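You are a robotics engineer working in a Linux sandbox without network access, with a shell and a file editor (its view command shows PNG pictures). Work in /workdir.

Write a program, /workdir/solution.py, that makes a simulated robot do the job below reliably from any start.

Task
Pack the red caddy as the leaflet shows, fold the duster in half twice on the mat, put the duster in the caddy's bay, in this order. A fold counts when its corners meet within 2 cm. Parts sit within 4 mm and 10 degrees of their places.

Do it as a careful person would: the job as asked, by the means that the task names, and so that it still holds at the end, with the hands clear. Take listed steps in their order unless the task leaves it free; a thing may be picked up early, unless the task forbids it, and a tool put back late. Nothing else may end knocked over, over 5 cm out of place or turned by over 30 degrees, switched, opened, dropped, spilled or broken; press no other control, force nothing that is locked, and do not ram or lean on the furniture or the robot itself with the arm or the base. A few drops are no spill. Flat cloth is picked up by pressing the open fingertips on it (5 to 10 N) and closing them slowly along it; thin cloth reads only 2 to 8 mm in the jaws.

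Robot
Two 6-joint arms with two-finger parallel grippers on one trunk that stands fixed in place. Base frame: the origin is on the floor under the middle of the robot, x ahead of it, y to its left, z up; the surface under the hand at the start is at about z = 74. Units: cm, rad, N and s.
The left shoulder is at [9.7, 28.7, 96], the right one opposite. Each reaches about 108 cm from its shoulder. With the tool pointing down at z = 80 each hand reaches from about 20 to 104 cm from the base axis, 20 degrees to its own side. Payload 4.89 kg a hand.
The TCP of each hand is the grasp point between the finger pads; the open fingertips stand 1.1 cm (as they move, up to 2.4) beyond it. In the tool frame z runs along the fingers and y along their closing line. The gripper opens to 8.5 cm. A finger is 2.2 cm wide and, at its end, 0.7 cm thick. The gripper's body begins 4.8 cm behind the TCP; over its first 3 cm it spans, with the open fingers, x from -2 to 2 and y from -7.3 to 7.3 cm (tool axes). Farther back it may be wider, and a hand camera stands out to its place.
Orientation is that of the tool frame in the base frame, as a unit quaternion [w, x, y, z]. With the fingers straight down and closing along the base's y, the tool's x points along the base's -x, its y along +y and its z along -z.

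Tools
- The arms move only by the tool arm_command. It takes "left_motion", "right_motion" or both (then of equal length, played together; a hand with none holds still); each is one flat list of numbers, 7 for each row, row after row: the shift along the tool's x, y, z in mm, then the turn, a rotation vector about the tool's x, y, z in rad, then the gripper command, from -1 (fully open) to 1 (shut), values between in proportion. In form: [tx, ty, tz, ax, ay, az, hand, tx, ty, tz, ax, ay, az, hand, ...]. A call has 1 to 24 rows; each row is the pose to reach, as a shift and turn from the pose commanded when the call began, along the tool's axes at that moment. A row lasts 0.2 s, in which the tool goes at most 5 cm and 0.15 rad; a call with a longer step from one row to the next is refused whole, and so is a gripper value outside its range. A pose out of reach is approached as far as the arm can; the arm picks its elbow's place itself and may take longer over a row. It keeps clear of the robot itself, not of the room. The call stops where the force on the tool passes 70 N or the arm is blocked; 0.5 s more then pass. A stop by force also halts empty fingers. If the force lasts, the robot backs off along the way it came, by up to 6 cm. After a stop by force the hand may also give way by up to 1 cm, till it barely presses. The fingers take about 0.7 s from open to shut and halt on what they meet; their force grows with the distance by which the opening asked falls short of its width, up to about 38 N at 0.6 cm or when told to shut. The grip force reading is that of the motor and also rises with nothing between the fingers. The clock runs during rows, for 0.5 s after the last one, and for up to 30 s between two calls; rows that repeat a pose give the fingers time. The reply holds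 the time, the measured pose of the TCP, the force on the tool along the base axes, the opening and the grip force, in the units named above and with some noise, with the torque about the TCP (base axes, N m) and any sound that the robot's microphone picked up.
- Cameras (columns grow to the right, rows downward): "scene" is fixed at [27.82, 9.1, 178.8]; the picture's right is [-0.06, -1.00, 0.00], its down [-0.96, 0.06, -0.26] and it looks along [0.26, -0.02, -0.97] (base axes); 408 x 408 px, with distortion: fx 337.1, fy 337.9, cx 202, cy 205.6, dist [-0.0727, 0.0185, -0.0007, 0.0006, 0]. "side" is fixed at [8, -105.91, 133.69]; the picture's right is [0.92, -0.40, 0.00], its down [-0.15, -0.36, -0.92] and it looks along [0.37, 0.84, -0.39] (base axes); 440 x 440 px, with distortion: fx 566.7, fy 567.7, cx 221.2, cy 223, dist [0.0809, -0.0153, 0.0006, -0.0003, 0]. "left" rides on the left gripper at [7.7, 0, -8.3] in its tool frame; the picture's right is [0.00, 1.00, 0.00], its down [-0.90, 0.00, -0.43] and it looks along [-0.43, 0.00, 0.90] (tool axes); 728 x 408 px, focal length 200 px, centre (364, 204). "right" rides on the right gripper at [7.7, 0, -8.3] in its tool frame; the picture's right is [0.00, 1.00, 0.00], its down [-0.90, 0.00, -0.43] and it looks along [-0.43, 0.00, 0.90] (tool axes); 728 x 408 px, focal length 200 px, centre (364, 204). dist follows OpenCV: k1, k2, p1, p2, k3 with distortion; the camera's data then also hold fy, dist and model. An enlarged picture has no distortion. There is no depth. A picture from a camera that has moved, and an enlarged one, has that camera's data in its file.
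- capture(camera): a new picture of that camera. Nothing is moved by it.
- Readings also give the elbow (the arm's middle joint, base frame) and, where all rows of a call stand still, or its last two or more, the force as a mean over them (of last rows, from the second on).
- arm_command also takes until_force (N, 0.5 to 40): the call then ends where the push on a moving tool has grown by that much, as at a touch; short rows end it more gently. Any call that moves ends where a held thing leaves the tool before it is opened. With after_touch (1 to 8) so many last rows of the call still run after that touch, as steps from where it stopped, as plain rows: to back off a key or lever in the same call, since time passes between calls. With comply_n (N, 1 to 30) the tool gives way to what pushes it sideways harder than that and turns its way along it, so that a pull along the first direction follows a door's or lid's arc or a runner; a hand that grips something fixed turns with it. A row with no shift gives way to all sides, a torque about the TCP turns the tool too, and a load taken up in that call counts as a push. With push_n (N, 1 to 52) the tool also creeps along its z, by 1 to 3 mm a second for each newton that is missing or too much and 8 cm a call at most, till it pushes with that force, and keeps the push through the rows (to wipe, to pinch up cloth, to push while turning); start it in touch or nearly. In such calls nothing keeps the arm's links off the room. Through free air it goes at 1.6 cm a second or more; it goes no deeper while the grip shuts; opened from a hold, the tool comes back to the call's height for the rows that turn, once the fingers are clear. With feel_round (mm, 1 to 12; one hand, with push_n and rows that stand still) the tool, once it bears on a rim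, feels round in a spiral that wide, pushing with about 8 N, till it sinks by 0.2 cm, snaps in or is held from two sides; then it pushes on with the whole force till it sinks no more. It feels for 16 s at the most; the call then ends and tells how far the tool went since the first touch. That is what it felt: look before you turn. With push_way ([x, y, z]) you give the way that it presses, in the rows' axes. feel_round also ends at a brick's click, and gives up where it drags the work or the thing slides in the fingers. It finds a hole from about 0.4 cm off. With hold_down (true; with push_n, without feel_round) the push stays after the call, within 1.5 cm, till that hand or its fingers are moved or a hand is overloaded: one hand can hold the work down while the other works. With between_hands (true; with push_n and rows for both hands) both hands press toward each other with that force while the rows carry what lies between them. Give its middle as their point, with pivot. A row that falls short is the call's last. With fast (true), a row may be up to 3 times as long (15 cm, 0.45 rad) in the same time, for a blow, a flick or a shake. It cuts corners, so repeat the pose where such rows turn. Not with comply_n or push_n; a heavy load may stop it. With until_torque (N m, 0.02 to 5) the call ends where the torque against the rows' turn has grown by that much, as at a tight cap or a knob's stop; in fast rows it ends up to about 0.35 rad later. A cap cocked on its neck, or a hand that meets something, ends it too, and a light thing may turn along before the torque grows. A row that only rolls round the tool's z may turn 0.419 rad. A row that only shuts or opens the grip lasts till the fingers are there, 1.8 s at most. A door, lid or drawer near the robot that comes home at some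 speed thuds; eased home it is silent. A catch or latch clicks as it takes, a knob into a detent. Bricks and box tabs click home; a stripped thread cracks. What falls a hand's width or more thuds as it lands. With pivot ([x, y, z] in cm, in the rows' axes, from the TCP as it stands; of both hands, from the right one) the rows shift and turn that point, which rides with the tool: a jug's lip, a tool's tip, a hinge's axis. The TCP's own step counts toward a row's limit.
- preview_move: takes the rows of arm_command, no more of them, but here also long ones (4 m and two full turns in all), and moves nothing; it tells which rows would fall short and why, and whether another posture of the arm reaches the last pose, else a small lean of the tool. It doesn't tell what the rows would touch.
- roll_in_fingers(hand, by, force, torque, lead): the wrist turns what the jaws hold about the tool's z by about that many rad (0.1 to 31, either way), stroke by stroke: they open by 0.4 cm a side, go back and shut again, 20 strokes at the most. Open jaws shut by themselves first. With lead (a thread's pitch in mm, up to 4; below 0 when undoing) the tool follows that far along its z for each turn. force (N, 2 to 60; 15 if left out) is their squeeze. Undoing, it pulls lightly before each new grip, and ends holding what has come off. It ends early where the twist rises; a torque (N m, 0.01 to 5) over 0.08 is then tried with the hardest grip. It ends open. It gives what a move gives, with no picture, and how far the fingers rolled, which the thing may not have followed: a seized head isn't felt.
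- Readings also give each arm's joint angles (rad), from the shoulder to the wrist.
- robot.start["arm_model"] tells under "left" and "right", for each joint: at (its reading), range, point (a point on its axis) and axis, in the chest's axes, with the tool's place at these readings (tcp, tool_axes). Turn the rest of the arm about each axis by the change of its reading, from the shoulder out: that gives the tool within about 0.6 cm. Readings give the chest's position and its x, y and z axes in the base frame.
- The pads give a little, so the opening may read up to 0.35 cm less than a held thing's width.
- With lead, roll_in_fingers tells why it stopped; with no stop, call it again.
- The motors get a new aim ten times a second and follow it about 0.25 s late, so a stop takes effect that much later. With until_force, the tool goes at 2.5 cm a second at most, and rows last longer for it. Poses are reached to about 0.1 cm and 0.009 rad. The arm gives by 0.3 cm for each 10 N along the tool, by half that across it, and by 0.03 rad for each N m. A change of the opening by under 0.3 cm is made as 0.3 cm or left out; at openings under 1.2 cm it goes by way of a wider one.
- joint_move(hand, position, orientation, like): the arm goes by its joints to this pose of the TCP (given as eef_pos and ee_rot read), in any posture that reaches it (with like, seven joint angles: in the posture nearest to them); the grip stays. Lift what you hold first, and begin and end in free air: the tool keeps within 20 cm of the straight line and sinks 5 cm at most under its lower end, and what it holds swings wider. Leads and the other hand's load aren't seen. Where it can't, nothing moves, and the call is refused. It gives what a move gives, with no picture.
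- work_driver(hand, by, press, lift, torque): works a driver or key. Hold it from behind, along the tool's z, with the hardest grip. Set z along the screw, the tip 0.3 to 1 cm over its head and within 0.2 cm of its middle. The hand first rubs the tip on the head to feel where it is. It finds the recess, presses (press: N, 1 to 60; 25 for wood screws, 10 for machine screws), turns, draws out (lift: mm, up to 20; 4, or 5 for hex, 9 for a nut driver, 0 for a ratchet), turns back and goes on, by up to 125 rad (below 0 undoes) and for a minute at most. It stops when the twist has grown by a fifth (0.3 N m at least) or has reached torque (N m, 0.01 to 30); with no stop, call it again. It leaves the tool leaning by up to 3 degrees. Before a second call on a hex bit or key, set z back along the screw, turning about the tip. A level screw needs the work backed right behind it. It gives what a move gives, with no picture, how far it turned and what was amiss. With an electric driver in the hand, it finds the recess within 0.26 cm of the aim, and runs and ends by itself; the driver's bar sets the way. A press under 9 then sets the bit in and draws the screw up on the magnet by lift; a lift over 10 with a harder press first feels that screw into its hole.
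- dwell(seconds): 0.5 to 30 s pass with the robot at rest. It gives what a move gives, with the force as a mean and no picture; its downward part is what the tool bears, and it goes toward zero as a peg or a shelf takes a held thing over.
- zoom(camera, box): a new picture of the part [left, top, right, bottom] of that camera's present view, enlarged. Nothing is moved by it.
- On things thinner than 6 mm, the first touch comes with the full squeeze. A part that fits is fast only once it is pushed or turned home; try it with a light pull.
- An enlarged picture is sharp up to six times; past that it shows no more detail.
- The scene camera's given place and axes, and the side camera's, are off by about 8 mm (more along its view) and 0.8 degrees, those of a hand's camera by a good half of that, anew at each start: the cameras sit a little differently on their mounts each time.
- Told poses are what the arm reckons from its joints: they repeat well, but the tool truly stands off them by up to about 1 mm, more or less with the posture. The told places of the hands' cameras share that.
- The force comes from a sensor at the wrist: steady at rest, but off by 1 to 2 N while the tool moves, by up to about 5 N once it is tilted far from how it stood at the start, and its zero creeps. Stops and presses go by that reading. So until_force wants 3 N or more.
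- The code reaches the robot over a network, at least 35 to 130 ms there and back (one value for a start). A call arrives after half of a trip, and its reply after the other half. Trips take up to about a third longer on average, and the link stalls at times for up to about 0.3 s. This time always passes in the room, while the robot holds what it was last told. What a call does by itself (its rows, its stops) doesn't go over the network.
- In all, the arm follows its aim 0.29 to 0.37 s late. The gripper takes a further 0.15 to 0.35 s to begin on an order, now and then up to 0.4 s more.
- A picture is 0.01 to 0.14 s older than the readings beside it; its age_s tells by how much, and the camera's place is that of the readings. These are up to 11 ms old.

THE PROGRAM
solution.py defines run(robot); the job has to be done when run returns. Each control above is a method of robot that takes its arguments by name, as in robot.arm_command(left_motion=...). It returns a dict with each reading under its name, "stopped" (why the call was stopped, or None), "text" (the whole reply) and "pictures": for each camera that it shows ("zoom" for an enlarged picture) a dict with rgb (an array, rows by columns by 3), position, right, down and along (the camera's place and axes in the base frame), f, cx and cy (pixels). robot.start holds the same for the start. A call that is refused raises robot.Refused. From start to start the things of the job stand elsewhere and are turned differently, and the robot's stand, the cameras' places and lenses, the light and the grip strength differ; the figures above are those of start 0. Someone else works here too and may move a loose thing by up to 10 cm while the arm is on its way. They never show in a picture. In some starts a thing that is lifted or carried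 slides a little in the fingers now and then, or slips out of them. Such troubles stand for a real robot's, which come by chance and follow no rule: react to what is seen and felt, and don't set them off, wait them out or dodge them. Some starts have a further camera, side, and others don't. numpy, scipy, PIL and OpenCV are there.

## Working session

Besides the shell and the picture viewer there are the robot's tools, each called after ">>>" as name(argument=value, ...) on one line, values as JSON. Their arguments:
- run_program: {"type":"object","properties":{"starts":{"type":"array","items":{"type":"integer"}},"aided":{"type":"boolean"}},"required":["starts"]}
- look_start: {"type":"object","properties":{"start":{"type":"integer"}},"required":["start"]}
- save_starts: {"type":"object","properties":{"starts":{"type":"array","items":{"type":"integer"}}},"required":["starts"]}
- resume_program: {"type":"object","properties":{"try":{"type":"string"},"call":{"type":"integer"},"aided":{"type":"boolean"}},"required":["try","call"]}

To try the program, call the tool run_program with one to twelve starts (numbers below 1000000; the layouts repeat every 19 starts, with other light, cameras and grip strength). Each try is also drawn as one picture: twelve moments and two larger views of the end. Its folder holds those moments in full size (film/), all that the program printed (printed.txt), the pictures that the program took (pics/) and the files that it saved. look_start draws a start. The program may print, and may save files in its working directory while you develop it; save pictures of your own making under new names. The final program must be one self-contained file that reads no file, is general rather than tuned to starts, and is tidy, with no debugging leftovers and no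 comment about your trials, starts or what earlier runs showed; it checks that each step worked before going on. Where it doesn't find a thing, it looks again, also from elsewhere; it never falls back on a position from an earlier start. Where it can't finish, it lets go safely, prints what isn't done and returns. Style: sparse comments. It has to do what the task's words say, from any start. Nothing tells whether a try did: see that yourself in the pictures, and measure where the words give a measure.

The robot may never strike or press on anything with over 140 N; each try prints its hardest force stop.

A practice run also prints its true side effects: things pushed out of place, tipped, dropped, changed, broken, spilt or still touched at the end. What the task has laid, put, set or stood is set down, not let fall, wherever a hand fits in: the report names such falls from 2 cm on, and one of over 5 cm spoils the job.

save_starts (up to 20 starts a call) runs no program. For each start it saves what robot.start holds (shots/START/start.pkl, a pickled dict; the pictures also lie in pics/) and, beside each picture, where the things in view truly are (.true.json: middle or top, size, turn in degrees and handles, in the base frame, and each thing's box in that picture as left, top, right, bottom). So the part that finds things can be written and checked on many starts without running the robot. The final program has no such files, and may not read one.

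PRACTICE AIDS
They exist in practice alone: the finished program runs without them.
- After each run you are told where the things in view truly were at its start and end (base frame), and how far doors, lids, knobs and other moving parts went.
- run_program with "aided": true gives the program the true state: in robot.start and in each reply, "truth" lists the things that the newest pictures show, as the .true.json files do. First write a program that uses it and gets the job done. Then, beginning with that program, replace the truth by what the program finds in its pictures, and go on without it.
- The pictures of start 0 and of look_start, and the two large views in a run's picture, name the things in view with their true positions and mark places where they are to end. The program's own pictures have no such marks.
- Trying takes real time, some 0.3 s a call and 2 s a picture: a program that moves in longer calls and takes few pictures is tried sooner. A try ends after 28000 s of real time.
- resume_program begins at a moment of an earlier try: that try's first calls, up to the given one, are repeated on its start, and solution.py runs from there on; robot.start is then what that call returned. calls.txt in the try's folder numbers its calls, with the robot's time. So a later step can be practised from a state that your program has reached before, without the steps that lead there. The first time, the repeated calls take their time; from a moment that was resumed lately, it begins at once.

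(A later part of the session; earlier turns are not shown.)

View /workdir/w/a.png

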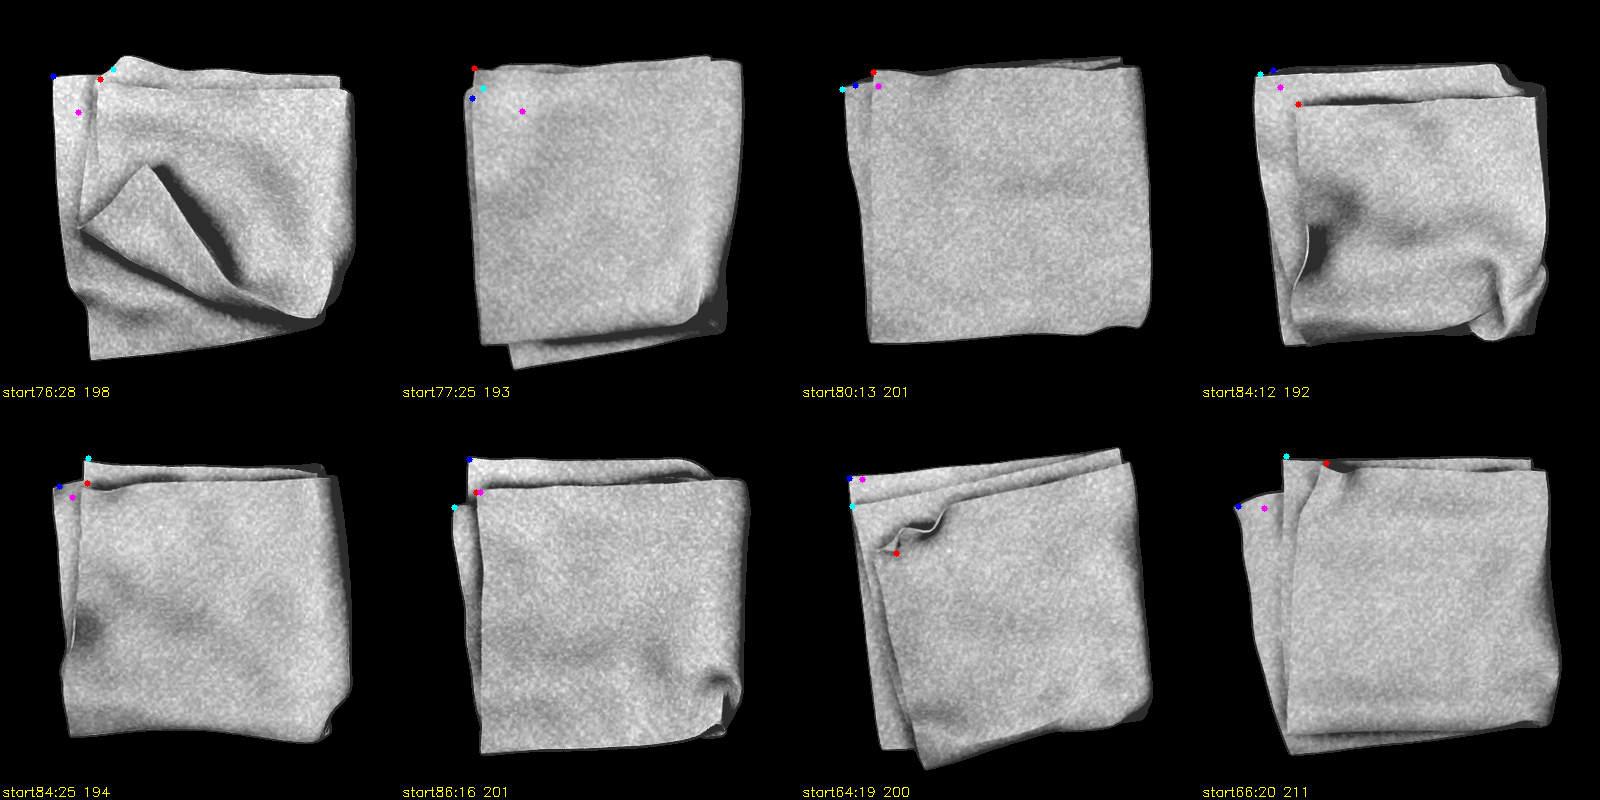

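```bash
cd /workdir; ls -lt --time-style=+%H:%M src/e*.py | awk '{print $6,$7}' | head -60 | tr '\n' ' '; for k in 14 15 16 17 18 19 20 21 22 23; do echo "#### e$k"; cut -c1-200 src/e$k.py | head -34; done
```

```text
21:12 src/e37.py 20:21 src/e36.py 17:57 src/e29.py 17:50 src/e33.py 17:45 src/e32.py 17:42 src/e35.py 17:24 src/e34.py 16:58 src/e31.py 16:47 src/e30.py 16:24 src/e28.py 15:52 src/e27.py 15:33 src/e26.py 13:49 src/e25.py 13:38 src/e18.py 13:15 src/e24.py 13:10 src/e23.py 13:02 src/e22.py 12:53 src/e20.py 12:38 src/e21.py 12:26 src/e19.py 12:16 src/e17.py 11:59 src/e16.py 11:53 src/e15.py 11:48 src/e14.py 11:42 src/e13.py 11:35 src/e12.py 11:25 src/e9.py 11:13 src/e11.py 11:06 src/e10.py 09:40 src/e8.py 09:24 src/e5.py 09:19 src/e7.py 09:10 src/e6.py 08:57 src/e4.py 08:49 src/e3.py 08:43 src/e2.py 08:36 src/e1.py 08:28 src/edges.py 07:24 src/exp14.py 07:12 src/explib5.py 07:12 src/exp13.py 07:02 src/exp12.py 06:30 src/exp11.py 06:30 src/explib4.py 06:14 src/exp10.py 05:48 src/exp9.py 05:48 src/explib3.py 05:48 src/explib2.py 05:17 src/exp8.py 05:02 src/exp7.py 04:39 src/exp6.py 04:23 src/exp5.py 04:15 src/exp4.py 04:15 src/explib.py 04:05 src/exp3.py 03:37 src/exp2.py 03:32 src/exp1.py #### e14

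def corner_trial(job,d,ix,ang,width,inner,side,tiltc,press,lean=0.0,shift=1.0):
    """closing direction = on turned by ang toward the hem; inner finger `inner` inside B's tip, `side` inward across"""
    hands=d.hands; R=d.arms[1]; way,on=d.first_way,d.second_way
    c=job.corners(); tip=c[ix['Ba'],:2]; out=np.cos(ang)*on-np.sin(ang)*way; across=np.cos(ang)*way+np.sin(ang)*on
    p=tip-out*(inner-width/2)+side*across
    aim=hands.aim(R,p,bearing(out),width,-across,lean=lean)
    piv=aim['pos']+aim['rot'][:,2]*tip_length(width)
    aim['rot']=turn(np.cross(UP,at(out,0))*tiltc)@aim['rot']; aim['pos']=piv-aim['rot'][:,2]*tip_length(width)+UP*width/2*tiltc
    hands.touch({R:aim},4); p0=R.pos-press*UP
    ws=np.linspace(width,0,8)[1:]
    R.follow(dict(pos=p0),*[dict(pos=p0-R.rot[:,2]*(tip_length(w)-tip_length(width))-at(out,0)*shift*(width-w)/2-UP*tiltc*(width-w)/2,width=w) for w in ws],dict(count=3))
    f=R.read('contact_force')[2]
    job.keep('touched',job.hand_camera.close_up(block(hands.tip(R),(4,4),74.5,78)))
    R.follow(dict(pos=R.pos+4*UP-at(on,0)*1.0,step=1.3),dict(count=2)); c=job.corners(); t=hands.tip(R)
    log(f'ang {ang} w {width} in {inner} side {side} tilt {tiltc} press {press} lean {lean} F {f:.0f} open {R.opening}',*[n+str(np.array([(c[ix[n]]-t)[:2]@out,(c[ix[n]]-t)[:2]@across,(c[ix[n]]-t)[2]])
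    R.follow(dict(pos=R.pos-3.3*UP+at(on,0)*1.8,step=1.0),dict(width=3.0,count=2),dict(count=2),dict(pos=R.pos-3.3*UP+at(on,0)*7,step=1.0),dict(pos=R.pos+at(on,0)*7))
    job.show('   put')
    c=job.corners()[:,:2]; k=unit(on-way)
    hands.slide({R:(c[ix['Ta']]-1.8*k,np.clip(c[ix['Ba']]-c[ix['Ta']]-0.3*on,-4,4))}); job.show('   restored')
def run(robot):
    job=from_truth(robot); job.hand_camera.fix=np.array(FIX); job.duster=d=Duster(job); way,on=d.first_way,d.second_way
    d.hands.park()
    ix={n:i for i,n in NAMES.items()}; job.frame=(d.site[:2],-on,-way,NAMES); job.show('start')
    tidy2(job,d,ix,rounds=1); d.hands.park([d.arms[0]])
    for v in VAR: corner_trial(job,d,ix,*v)
#### e15

def lowview(job,d,arm,point,inward,lean=0.6,back=1.0,half=4.0,tag='touched'):
    rot=tool_down(bearing(inward),lean); tip=at(point-back*inward,77.0); pos=tip-rot[:,2]*tip_length(8.5)
    log('low',arm.name,round(arm.roll(pos,rot),2),round(arm.slack(pos,rot),1))
    arm.follow(dict(pos=at(arm.pos,max(arm.pos[2],86))),dict(pos=arm.within_reach(pos+8*UP,rot),rot=rot,width=8.5),dict(pos=pos),dict(count=2))
    job.keep(tag,d.cameras[arm].close_up(block(point,(half,half),74.5,77))); arm.move(arm.pos+9*UP)
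def run(robot):
    job=from_truth(robot); job.hand_camera.fix=np.array(FIX); job.duster=d=Duster(job); way,on=d.first_way,d.second_way; L,R=d.arms; hands=d.hands
    d.hands.park()
    job.scene.fix=calibrate_on_mat([job.scene.close_up(place(job.mat,block((0,0),(22,24),74,76))).picture],job.mat)
    ix={n:i for i,n in NAMES.items()}; job.frame=(d.site[:2],-on,-way,NAMES); job.show('start')
    o=d.look(); q=o.quadrangle(bearing(way))
    def both():
        lowview(job,d,R,q[0]-2*way,-on); hands.park([R]); lowview(job,d,L,q[3]-2*way,on); hands.park([L])
    both(); tidy2(job,d,ix,rounds=1); hands.park(); both()
    o=d.look(); m,w,on2=o.frame(bearing(way))
    for s in (-11,-5.5,0,5.5,11):
        hands.touch({L:hands.aim(L,o.leaves(m+s*on2,w)-1.8*w,bearing(on2),2.4,w)},3); L.follow(dict(pos=L.pos-0.5*UP),dict(count=5))
    L.move(L.pos+3*UP); job.show('ironed'); hands.park(); both()
#### e16

def plough(job,d,edge,inward,depth,width=4.0,lean=0.0):
    hands=d.hands; R=d.arms[1]
    aim=hands.aim(R,edge-inward*(1.1+1.0),bearing(inward)+np.pi/2,width,-inward,lean=lean)
    hands.touch({R:aim},5); p=R.pos+0.05*UP
    R.follow(dict(pos=p),dict(pos=p+at(inward*(1.0+depth),0),step=0.4),dict(count=3)); job.show(f'  ploughed {depth}')
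    R.follow(dict(pos=p+at(inward*(depth-1.0),0),step=0.5),dict(pos=p+at(inward*(depth-1.0),5))); job.show('  back')
def run(robot):
    job=from_truth(robot); job.hand_camera.fix=np.array(FIX); d=Duster(job); way,on=d.first_way,d.second_way; L,R=d.arms
    d.hands.park()
    job.scene.fix=calibrate_on_mat([job.scene.close_up(place(job.mat,block((0,0),(22,24),74,76))).picture],job.mat)
    ix={n:i for i,n in NAMES.items()}; job.frame=(d.site[:2],-on,-way,NAMES); job.show('start')
    tidy2(job,d,ix,STAGGER,0.0,rounds=1); o=d.look(); job.show(f'TIDY {o.area:.0f}')
    fold2(job,d,o,**P); o=d.look(); job.show(f'FOLD2 {o.area:.0f}')
    q=o.quadrangle(bearing(way)); m,w,on2=o.frame(bearing(way)); edge=o.leaves(q[2]+2.8*on2+5*w,-w)
    def pk(): job.keep('end',d.peek({R:Spot(q[2],bearing(on+way))})[0])
    pk()
    for depth in (1.5,2.5): plough(job,d,edge,w,depth); pk()
    c=job.corners(); d.hands.slide({R:(c[ix['Tb'],:2]+1.8*unit(on+way),np.zeros(2))}); job.show('pressed'); pk()
    o=d.look(); d.put_in_bay(o); bay=place(job.caddy,BAY_PLACE); job.frame=(bay,flat(job.caddy[2]+np.pi/2),flat(job.caddy[2]),NAMES)
    o=d.look(bay); job.show(f'BAY {o.area:.0f}'); job.keep('end',job.scene.close_up(block(bay,(14,14),74,75)))
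#### e17

def end_aim(d,arm,corner,out,across,width,inner,side,tiltc,lean):
    hands=d.hands
    aim=hands.aim(arm,corner-out*(inner-width/2)+side*across,bearing(out),width,-across,lean=lean)
    if aim is None: return None
    piv=aim['pos']+aim['rot'][:,2]*tip_length(width)
    aim['rot']=turn(np.cross(UP,at(out,0))*tiltc)@aim['rot']; aim['pos']=piv-aim['rot'][:,2]*tip_length(width)+UP*width/2*tiltc
    return aim
def plough(job,arms,out,tiltc,press):
    legs={}
    for a in arms:
        p0=a.pos-press*UP; width=a.width
        legs[a]=[dict(pos=p0)]+[dict(pos=p0-a.rot[:,2]*(tip_length(w)-tip_length(width))-at(out,0)*(width-w)/2-UP*tiltc*(width-w)/2,width=w) for w in np.linspace(width,0,8)[1:]]+[dict(count=3)]
    job.rig.together(legs)
def held(job,d,ix,out):
    c=job.corners(); t=d.hands.tip(d.arms[1])
    return ' '.join(n+str(np.array([(c[ix[n]]-t)[:2]@out,(c[ix[n]]-t)[:2]@d.first_way,(c[ix[n]]-t)[2]]).round(1)) for n in ('Ta','Ba'))+f' {[a.opening for a in d.arms]}'
def end_fold(job,d,ix,o,width=4.2,inner=3.2,side=1.0,tiltc=0.1,press=0.4,lean=0.0,clean=0.6,cside=1.2,two=True,tiltend=0.7,over=0.0,apex=0.95,endh=1.2):
    hands=d.hands; L,R=d.arms; way,on=d.first_way,d.second_way
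    q=o.quadrangle(bearing(way))   # crease a, hem a, hem b, crease b
    out=unit(q[1]-q[2]); across=leftward(-out)
    c=job.corners()[:,:2]
    aims={R:end_aim(d,R,c[ix['Ba']],out,across,width,inner,side,tiltc,lean)}
    if two:
        aims[L]=end_aim(d,L,q[0],out,-across,width,inner,cside,tiltc,clean)
        log('clear',job.rig.clearance(*[(aims[a]['pos'],aims[a]['rot']) for a in d.arms]))
    hands.touch(aims,6); arms=list(aims)
    def pic(tag): job.keep(tag,job.hand_camera.close_up(block(hands.tip(R),(6,6),hands.tip(R)[2]-3,hands.tip(R)[2]+3)))
    plough(job,arms,out,tiltc,press); job.show(' ploughed'); log('   ',held(job,d,ix,out))
    tips={a:hands.tip(a)[:2] for a in arms}; rots={a:a.rot for a in arms}
    span=norm(tips[R]-side*across-c[ix['Bb']])+over; axis=np.cross(UP,at(-out,0))
    def go(*st):
        job.rig.together({a:[dict(**a.leaning(at(tips[a]-s*out,CLOTH_LEVEL+h),turn(axis*t)@rots[a],1.0),step=step) for s,h,t,step in st] for a in arms})
    go((3,4,0,1.2)); log('    up',held(job,d,ix,out)); pic('touched')
#### e18

_play=Rig.play
def play(self,plans,**kw):
    r=_play(self,plans,**kw)
    if r and 'until_force' not in kw and getattr(self,'loud',0):
        import re,traceback
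        log('   STOP',[f.name for f in traceback.extract_stack()[-5:-1]],r[:80],re.findall(r'(?:left|right) hand out of reach[^\n]*',self.reply['text']))
    return r
Rig.play=play
def vec(v,d): return f'({v@-d.second_way:.1f},{v@-d.first_way:.1f})'
def cycle(job,d,near,rng,names=None):
    L,R=d.arms; hands=d.hands; job.frame=None; way,on=d.first_way,d.second_way
    if names is None:
        middles=d.spread_out(near)
        c=job.corners(); l=local(d.site,c)
        names={i:('T' if l[i,0]>0 else 'B')+('b' if l[i,1]>0 else 'a') for i in range(4)}
        if len(set(names.values()))<4: log('BAD NAMES'); names=dict(enumerate(('Ta','Tb','Ba','Bb')))
        ix={n:i for i,n in names.items()}
        log('middles',[(round(norm(m-c[ix['T'+e],:2]),1),round(norm(m-c[ix['B'+e],:2]),1)) for m,e in zip(middles,'ba')],'held',np.sign(local(d.site,d.held)[0]))
        job.frame=(d.site[:2],-on,-way,names); d.held=None
        if not d.fold_once(middles): return log('FAIL fold_once')
    job.ix=ix={n:i for i,n in names.items()}; job.frame=(d.site[:2],-on,-way,names)
    o=d.look(); job.show(f'FOLD1 {o.area:.0f}')
    if not 330<o.area<440: return
    q=o.quadrangle(bearing(way)); spots={R:Spot(q[1],bearing(way-on)),L:Spot(q[2],bearing(on+way))}; end={R:'a',L:'b'}
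    for k in range(4):
        for a,v in zip(spots,d.peek(spots)): job.keep('f1'+end[a],v,names=names,spot=(spots[a].point,-flat(spots[a].inward)),outline=o.points)
        c=job.corners()[:,:2]; err={a:c[ix['B'+e]]+0.3*flat(spots[a].inward)-c[ix['T'+e]] for a,e in end.items()}
        if max(map(norm,err.values()))<0.9 or max(map(norm,err.values()))>6.5 or k==3: break
        hands.slide({a:(c[ix['T'+e]]+2.5*flat(spots[a].inward),err[a]) for a,e in end.items()}); job.show(' slid')
    o=d.look(); job.show(f'TIDY1 {o.area:.0f}')
    if job.spread()[1]>2.2: return
    P={k:v[rng.integers(len(v))] for k,v in VAR.items()}; log('VAR',P)
    if not d.fold_again(o,**P): return log('FAIL fold_again')
#### e19

def raised_fold(job,d,ix,o,h=7,back=0.0,give=1.0,width=4.2,inner=3.0,side=1.3,tiltc=0.1,press=0.3,lean=0.0,tiltend=0.7,short=1.0,endh=1.2,rise=0.0):
    hands=d.hands; L,R=d.arms; way,on=d.first_way,d.second_way
    q=o.quadrangle(bearing(way)); out=unit(q[1]-q[2]); across=leftward(-out)
    hem=o.leaves(q[1]-2*out+4*across,-across); crease=o.leaves(q[0]-2.5*out-4*across,across)
    corner=o.leaves(hem+1.0*across-2*out,out)-across; ca=o.leaves(crease-1.4*across-2*out,out)
    hands.touch({L:end_aim(d,L,ca,out,-across,4.2,3.2,0,0.1,0.6)},6); plough(job,[L],out,0.1,0.4)
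    job.show(f' crease {L.opening}'); l0=hands.tip(L); lrot=L.rot
    length=(ca-corner)@across; toward=give*(length-np.sqrt(length**2-h**2))
    aim=end_aim(d,R,corner,out,across,width,inner,side,tiltc,lean)
    lt=at(l0[:2]-toward*across+(2.0-back)*out,CLOTH_LEVEL+h)
    L.follow(dict(**L.leaning(lt,lrot,1.0),step=1.2),dict(count=2)); job.show(' raised')
    log('clear',job.rig.clearance((L.pos,L.rot),(aim['pos'],aim['rot'])))
    def pic(tag): job.keep(tag,job.hand_camera.close_up(block(hands.tip(R),(7,7),74.5,78)))
    hands.hover({R:aim},4); pic('touched')
    hands.touch({R:aim},4); job.show(' touched'); pic('touched')
    plough(job,[R],out,tiltc,press); job.show(' ploughed'); log('   ',held(job,d,ix,out))
    arms=d.arms; tips={L:l0[:2],R:hands.tip(R)[:2]}; rots={L:lrot,R:R.rot}
    span=(tips[R]-q[2])@out-short; axis=np.cross(UP,at(-out,0))
    def go(*st):
        job.rig.together({a:[dict(**a.leaning(at(tips[a]-s*out,CLOTH_LEVEL+h),turn(axis*t)@rots[a],1.0),step=step) for s,h,t,step in st] for a in arms})
    go((3,5,0,1.2)); log('    up',held(job,d,ix,out)); pic('touched')
    go((span/2,span/2*0.95,0,1.5),(span-3,4,tiltend*0.8,1.5),(span,endh,tiltend,1.0)); job.show(' laid'); log('   ',held(job,d,ix,out)); pic('touched')
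    hands.release(arms,2.4); job.show(' released')
end_fold=raised_fold
#### e20

def trial(job,d,ix,kind,width,inset,press=0.25,dip=0.0,side=1.0):
    hands=d.hands; R=d.arms[1]; way,on=d.first_way,d.second_way; k=unit(on-way)
    c=job.corners(); tip=c[ix['Ba'],:2]; before=f"T-B {vec((c[ix['Ta']]-c[ix['Ba']])[:2],d)} z {c[ix['Ba'],2]-74.5:.1f},{c[ix['Ta'],2]-74.5:.1f}"
    if kind=='X':
        aim=hands.aim(R,tip-inset*k,bearing(k)+np.pi/2,width,k); hands.touch({R:aim},4); hands.gather([R],press=press); out=k; pull=0.3
    else:
        hands.touch({R:end_aim(d,R,tip,on,way,width,inset,side,dip,0)},4); plough(job,[R],on,dip,press); out=on; pull=inset-0.3
    f=R.read('contact_force')[2]; p0=R.pos+press*UP
    R.follow(dict(pos=p0+4*UP-at(on,0)*2.5,step=1.3),dict(count=2)); c=job.corners(); t=hands.tip(R)
    job.keep('touched',job.hand_camera.close_up(block(hands.tip(R),(4,4),74.5,80)))
    log(f'TRIAL {kind} w {width} in {inset} press {press} dip {dip} side {side} | {before} | F {f:.0f} open {R.opening}',*[n+str(np.array([(c[ix[n]]-t)[:2]@out,(c[ix[n]]-t)[:2]@leftward(out),(c[ix[n]]
    p1=p0+0.5*UP+at(out,0)*pull
    R.follow(dict(pos=p1,step=1.0),dict(width=3.0,count=2),dict(count=2),dict(pos=p1+at(out,0)*5,step=1.3),dict(pos=p1+at(out,0)*5+4*UP))
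    c=job.corners()[:,:2]
    hands.slide({R:(c[ix['Ta']]-1.3*k,np.clip(c[ix['Ba']]-c[ix['Ta']]-0.1*k,-4,4))},2.0)
def vec(v,d): return f'({v@-d.second_way:.1f},{v@-d.first_way:.1f})'
def run(robot):
    job=from_truth(robot); job.hand_camera.fix=np.array(FIX); job.duster=d=Duster(job); way,on=d.first_way,d.second_way
    d.hands.park()
    ix={n:i for i,n in NAMES.items()}; job.frame=(d.site[:2],-on,-way,NAMES); job.show('start')
    tidy2(job,d,ix,rounds=1); d.hands.park([d.arms[0]])
    for v in VAR: trial(job,d,ix,*v)
#### e21

def x_fold(job,d,ix,o,width=6.0,inset=1.6,press=0.25,lean=0.0,clean=0.5,cturn=0.0,cwidth=6.0,cinset=1.8,tiltend=0.7,short=1.2,endh=1.2,roll=0.8,apex=0.95,opn=2.4):
    hands=d.hands; L,R=d.arms; way,on=d.first_way,d.second_way
    q=o.quadrangle(bearing(way)); out=unit(q[1]-q[2]); across=leftward(-out)
    ks={R:unit(out-across),L:unit(out+across)}; tip={a:o.points[(o.points@k).argmax()] for a,k in ks.items()}
    log('tip off',vec(tip[R]-job.corners()[ix['Ba'],:2],d),vec(tip[R]-q[1],d),vec(tip[L]-q[0],d))
    aims={R:hands.aim(R,tip[R]-inset*ks[R],bearing(ks[R])+np.pi/2,width,ks[R],lean=lean),
          L:hands.aim(L,tip[L]-(cinset+0.7*(clean>0))*ks[L],bearing(ks[L])+np.pi/2-cturn,cwidth,flat(bearing(ks[L])-cturn),lean=clean)}
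    log('clear',job.rig.clearance(*[(aims[a]['pos'],aims[a]['rot']) for a in d.arms]),[round(a.roll(k['pos'],k['rot']),2) for a,k in aims.items()])
    def pic(tag): job.keep(tag,job.hand_camera.close_up(block(hands.tip(R),(7,7),74.5,78)))
    hands.touch(aims,6); hands.gather(d.arms,press=press); job.show(' gathered'); log('   ',held(job,d,ix,out))
    arms=d.arms; tips={a:hands.tip(a)[:2] for a in arms}; rots={a:a.rot for a in arms}
    span=(tips[R]-q[2])@out-short; axis=np.cross(UP,at(-out,0))
    def go(*st):
        legs={a:[dict(**a.leaning(at(tips[a]-s*out,CLOTH_LEVEL+h),turn(axis*t)@turn(-UP*a.side*r*(roll-cturn*(a is L)))@rots[a],1.0),step=step) for s,h,t,r,step in st] for a in arms}
        log('  clear',[round(job.rig.clearance(*[(legs[a][i]['pos'],legs[a][i]['rot']) for a in arms]),1) for i in range(len(st))],[round(a.roll(legs[a][-1]['pos'],legs[a][-1]['rot']),2) for a in arms
        job.rig.together(legs)
    go((3,4,0,0.2,1.2)); log('    up',held(job,d,ix,out))
    go((span/2,span/2*apex,0,0.7,1.5),(span-3,4,tiltend*0.8,1,1.5),(span,endh,tiltend,1,1.0)); job.show(' laid'); log('   ',held(job,d,ix,out)); pic('touched')
    hands.release(arms,opn); job.show(' released')
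def vec(v,d): return f'({v@-d.second_way:.1f},{v@-d.first_way:.1f})'
end_fold=x_fold
#### e22

def plough2(job,a,out,dip,press,lead=2):
    p0=a.pos-press*UP; width=a.width
    gaps=[*np.arange(width,1.2,-0.5),0.6,0]; cmd=[g if g>1.2 else 0 for g in gaps]+[0]*(lead+2); gaps=[width]*lead+gaps+[0,0]
    a.follow(dict(pos=p0),*[dict(pos=p0-a.rot[:,2]*(tip_length(g)-tip_length(width))-at(out,dip)*(width-g)/2,width=w) for g,w in zip(gaps,cmd)])
def xv_fold(job,d,ix,o,xw=5.4,xin=1.3,xgap=1.5,width=3.6,inner=2.2,side=1.0,high=0.3,clean=0.6,cside=1.2,tiltend=0.7,short=1.6,endh=1.0,opn=3.0,sweep=4.5,sweeph=0.8):
    hands=d.hands; L,R=d.arms; way,on=d.first_way,d.second_way
    q=o.quadrangle(bearing(way)); out=unit(q[1]-q[2]); across=leftward(-out); k=unit(out-across)
    tip=o.points[(o.points@k).argmax()]
    crease=o.leaves(q[0]-2.5*out-4*across,across); ca=o.leaves(crease-cside*across-2*out,out)
    def pic(tag): job.keep(tag,job.hand_camera.close_up(block(hands.tip(R),(6,6),74.5,78)))
    aims={R:hands.aim(R,tip-xin*k,bearing(k)+np.pi/2,xw,k),L:end_aim(d,L,ca,out,-across,4.2,3.2,0,0.1,clean)}
    hands.touch(aims,6); plough2(job,L,out,0.1,0.3); job.show(f' crease {L.opening}')
    p0=R.pos-0.2*UP
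    R.follow(dict(pos=p0),dict(pos=p0+UP*(tip_length(xgap)-tip_length(xw)),width=xgap,count=5),dict(count=3)); job.show(' squeezed')
    R.follow(dict(pos=R.pos+0.4*UP),dict(width=3.4,count=2),dict(count=2),dict(pos=R.pos+3.5*UP,step=1.5)); job.show(' opened')
    aim=end_aim(d,R,tip,out,across,width,inner,side,0.0,0.0)
    hands.hover({R:aim},3); R.follow(dict(pos=aim['pos']+high*UP,step=1.0),dict(count=2)); job.show(f' down {R.read("contact_force")}'); pic('touched')
    plough2(job,R,out,0,0); job.show(' ploughed'); log('   ',held(job,d,ix,out))
    arms=d.arms; tips={a:hands.tip(a)[:2] for a in arms}; rots={a:a.rot for a in arms}
    span=(tips[R]-q[2])@out-short; axis=np.cross(UP,at(-out,0))
    def go(*st):
        job.rig.together({a:[dict(**a.leaning(at(tips[a]-s*out,CLOTH_LEVEL+h),turn(axis*t)@rots[a],1.0),step=step) for s,h,t,step in st] for a in arms})
    go((3,4,0,1.2)); log('    up',held(job,d,ix,out))
    go((span/2,span/2*0.95,0,1.5),(span-3,4,tiltend*0.8,1.5),(span,endh+0.6,tiltend,1.0)); job.show(' laid'); log('   ',held(job,d,ix,out)); pic('touched')
    job.rig.together({a:[dict(width=opn,count=2),dict(count=3)] for a in arms}); job.show(' opened')
    def rear(a,s,h):
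        rot=turn(axis*tiltend)@rots[a]; p=a.leaning(at(tips[a]-s*out,CLOTH_LEVEL+h),rot,1.0); r=p['rot']
        low=min((p['pos']+r[:,2]*tip_length(opn)+sy*r[:,1]*(opn/2+0.7)+sx*1.1*r[:,0])[2] for sx in(1,-1) for sy in (1,-1))
        return dict(pos=p['pos']+UP*(CLOTH_LEVEL+h-low),rot=r,step=0.8)
    job.rig.together({a:[rear(a,span,sweeph),rear(a,span+sweep,sweeph),rear(a,span+sweep,5)] for a in arms}); job.show(' swept')
def vec(v,d): return f'({v@-d.second_way:.1f},{v@-d.first_way:.1f})'
end_fold=xv_fold
def xx_fold(job,d,ix,o,xw=5.4,xin=1.3,xgap=1.3,cover=1.0,high=0.15,clean=0.6,cside=1.2,tiltend=0.7,short=1.4,endh=1.0,opn=3.0,roll=0.0,lback=2.2):
#### e23

def xx2(job,d,ix,o,xw=3.8,xin=0.2,lean=(0.6,0.0),endlean=(0.7,0.6),roll=(1.57,-1.57),short=(1.0,1.0),endh=0.9,opn=3.0,drag=2.0,post='spread',lxin=0.5):
    hands=d.hands; L,R=d.arms; way,on=d.first_way,d.second_way
    q=o.quadrangle(bearing(way)); out=unit(q[1]-q[2]); across=leftward(-out)
    ks={a:unit(out+a.side*across) for a in d.arms}; tips={a:o.points[(o.points@ks[a]).argmax()] for a in d.arms}
    goal={a:o.points[(o.points@unit(-out+a.side*across)).argmax()] for a in d.arms}
    log('tips',[vec(tips[a]-d.site[:2],d) for a in d.arms],[vec(goal[a]-d.site[:2],d) for a in d.arms])
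    def pic(tag,a): job.keep(tag,d.cameras[a].close_up(block(hands.tip(a),(6,6),74.5,78)))
    t0={}; yaw={}
    for i,a in ((1,R),(0,L)):
        aim=hands.aim(a,tips[a]-(lxin,xin)[i]*ks[a],bearing(ks[a])+np.pi/2,xw,ks[a],lean=lean[i])
        if a is L: log('clear',job.rig.clearance((aim['pos'],aim['rot']),(R.pos,R.rot)))
        hands.touch({a:aim},6); hands.gather([a],press=0.25); job.show(f' shut {a.opening}')
        t0[a]=hands.tip(a)[:2]; yaw[a]=bearing(a.rot[:,1])-np.pi/2
    log('   ',held(job,d,ix,out))
    def pose(a,s,xy,h):
        i=d.arms.index(a); l=lean[i]+(endlean[i]-lean[i])*s
        rot=turn(np.cross(UP,at(a.side*across+out*np.cos(np.pi*s),0))*l/2**0.5)@tool_down(yaw[a]+roll[i]*s)
        return a.leaning(at(xy,CLOTH_LEVEL+h),rot,1.0)
    end={a:goal[a]-short[i]*unit(-out+a.side*across) for i,a in enumerate(d.arms)}
    def stage(t):
        res={}
        for a in d.arms:
            e=end[a]+drag*out; r=norm(e-t0[a])/2
            res[a]=dict(**pose(a,t,t0[a]+(e-t0[a])*(1-np.cos(np.pi*t))/2*(0.75+0.25*t)+(e-t0[a])*0.25*t*(1-t),endh*t+r*0.88*np.sin(np.pi*t)),step=1.5)
        return res
    st=[stage(t) for t in np.linspace(0,1,13)[1:]]+[{a:dict(**pose(a,1,end[a],endh),step=0.8) for a in d.arms}]
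    log('clear',[round(job.rig.clearance(*[(s[a]['pos'],s[a]['rot']) for a in d.arms]),1) for s in st],'roll',[round(a.roll(st[-1][a]['pos'],st[-1][a]['rot']),1) for a in d.arms])
    def go(st): return job.rig.together({a:[s[a] for s in st] for a in d.arms})
    log(go(st[:2])); log('    up',held(job,d,ix,out)); pic('touched',R)
    log(go(st[2:6])); log('    apex',held(job,d,ix,out)); pic('touched',R)
    log(go(st[6:])); job.show(f' laid {tilt(L.rot):.2f} {tilt(R.rot):.2f}'); log('   ',held(job,d,ix,out)); pic('touched',R)
    job.rig.together({a:[dict(width=opn,count=2),dict(count=3)] for a in d.arms}); job.show(' opened')
    hands.release(d.arms,opn); job.show(' released'); hands.park([R])
```

```bash
cd /workdir; for f in $(grep -l "ploughed 1.5" runs/*/log.txt runs/*/printed.txt 2>/dev/null); do echo == $f; cut -c1-150 $f | head -24; done; for k in 24 25 26 27 28 29 30 31 32 33 34 35; do echo "#### e$k: $(grep -E '^def ' src/e$k.py | cut -c1-170 | tr '\n' ' ')"; done
```

```text
== runs/064_start13/log.txt
start t518 Ba(-14.1,6.4,0.9) Bb(13.3,7.6,0.1) Ta(-11.6,5.8,0.5) Tb(15.2,4.0,0.7) [2.6, 4.1]
 slid t531 Ba(-14.2,6.4,0.2) Bb(13.3,7.6,0.1) Ta(-13.9,5.5,0.3) Tb(13.0,7.1,0.8) [0.9, 1.0]
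TIDY 358 t534 Ba(-14.2,6.4,0.2) Bb(13.3,7.6,0.1) Ta(-13.9,5.5,0.3) Tb(13.0,7.1,0.8) [0.9, 1.0]
hem 0.35
 touched t546 Ba(-14.2,6.4,0.2) Bb(13.3,7.6,0.1) Ta(-13.8,5.4,0.3) Tb(13.0,7.1,0.8) [0.9, 1.1]
 gathered [5.2, 0.37] t550 Ba(-13.0,7.4,0.2) Bb(11.3,8.8,0.1) Ta(-12.6,6.4,0.3) Tb(11.2,8.4,0.8) [0.8, 1.1]
 gathered [0.44, 0.37] t555 Ba(-13.2,7.2,0.4) Bb(11.2,7.8,0.1) Ta(-12.6,5.2,0.3) Tb(11.2,7.1,0.9) [1.1, 2.1]
   hang t560 Ba(9.5,6.6,3.6) Bb(11.5,5.5,3.7) Ta(10.6,4.7,4.4) Tb(13.0,4.4,4.1) 4.2
   laid [0.27, 0.31] t564 Ba(7.7,6.7,0.1) Bb(7.8,5.7,0.2) Ta(5.7,3.8,0.5) Tb(7.4,4.9,1.2) 3.6
FOLD2 193 t568 Ba(7.7,6.7,0.1) Bb(7.8,5.7,0.2) Ta(5.7,3.8,0.5) Tb(7.4,5.1,1.3) 3.6
  ploughed 1.5 t579 Ba(7.6,4.8,0.1) Bb(7.8,4.9,1.0) Ta(5.9,4.1,0.9) Tb(7.4,4.7,2.4) 2.3
  back t581 Ba(7.6,4.8,0.1) Bb(7.8,5.7,1.4) Ta(6.0,4.2,0.9) Tb(7.3,4.9,2.4) 2.4
  ploughed 2.5 t592 Ba(7.5,4.0,0.1) Bb(7.7,4.0,1.5) Ta(5.7,3.9,1.3) Tb(7.1,4.2,3.2) 3.1
  back t594 Ba(7.6,4.5,0.1) Bb(7.8,5.4,1.3) Ta(5.7,4.2,1.4) Tb(7.3,4.6,2.7) 2.6
pressed t603 Ba(7.6,4.5,0.1) Bb(8.1,5.7,0.6) Ta(6.1,4.7,0.7) Tb(7.5,4.8,1.7) 2.2
   carry 1.16
BAY 184 t635 Ba(6.8,7.1,0.0) Bb(6.4,6.2,0.5) Ta(5.4,5.2,0.3) Tb(5.0,5.9,1.2) 2.5
#### e24: def plough3(job,a,out,dip,press,lead=2,share=1.0,pace=0.5): def trial(job,d,ix,kind,width,inner,dip,press,side=1.0,share=1.0): def run(robot): 
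#### e25: def plough_aim(hands,arm,edge,out,away,width,inner,dip,lean=0.0): def plough(job,outs,dips,press,lead=2,pace=0.5): def fold3(d,o,mode='D',dip=0.08,width=4.2,press=0.4,lmode='off',llean=0.3,tiltend=0.7,short=1.6,endh=1.0,opn=2.6,sweep=0,sweeph=0.9): def play(self, plans, persist=False, **options): 
#### e26: def state(job,tag): def stroke(d,q,pair,o,press=0.1,inset=6,over=2.0,width=0.0,lean=0.3): def run(robot): 
#### e27: def state(job,tag,q=None): def inout(d,q,pair,o,land=1.3,over=0.0,press=0.0,width=0.0,back=2.0,across=0): def run(robot): 
#### e28: def hem_seen(self, hem, way): def fold2(d,outline,push=2.2,regrip=1,inset=0.25,lean=0.4,press=0.25,width=5.6,cwidth=5.6,shift=0.0,back=2.6,final=0.4,gap=2.2,lean2=0.0,lift=0.3,press2=0.0): def first(job,d,o): def run(robot): 
#### e29: def vec(v,d): return f'({v@-d.second_way:.1f},{v@-d.first_way:.1f})' def cycle(job,d,near,rng,names=None): def run(robot): 
#### e30: def run(robot): 
#### e31: def run(robot): 
#### e32: def sweep(hands,arms,way,press=0.25,count=12,lag=2): def first(job,d,o,over=2.8): def second(job,d,o,press=0.3,lean=0.35,off=1.6,cin=1.6,swing=np.pi/4,hpress=None,count=6,pre=0.0,shift=0.0,tilt=0.0,clean=0.4): def run(robot): 
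#### e33: def sweep(hands,arms,way,press=0.25,count=12,lag=2): def second(job,d,o,push=2.4,slant=0.9,at_b=2.8,lean=0.4,inset=1.65,press=0.25,lag=2,width=5.6,shift=0.0,tilt=0.0,pw=0.0,asym=1.0): def run(robot): 
#### e34: def run(robot): 
#### e35: def run(robot): 
```

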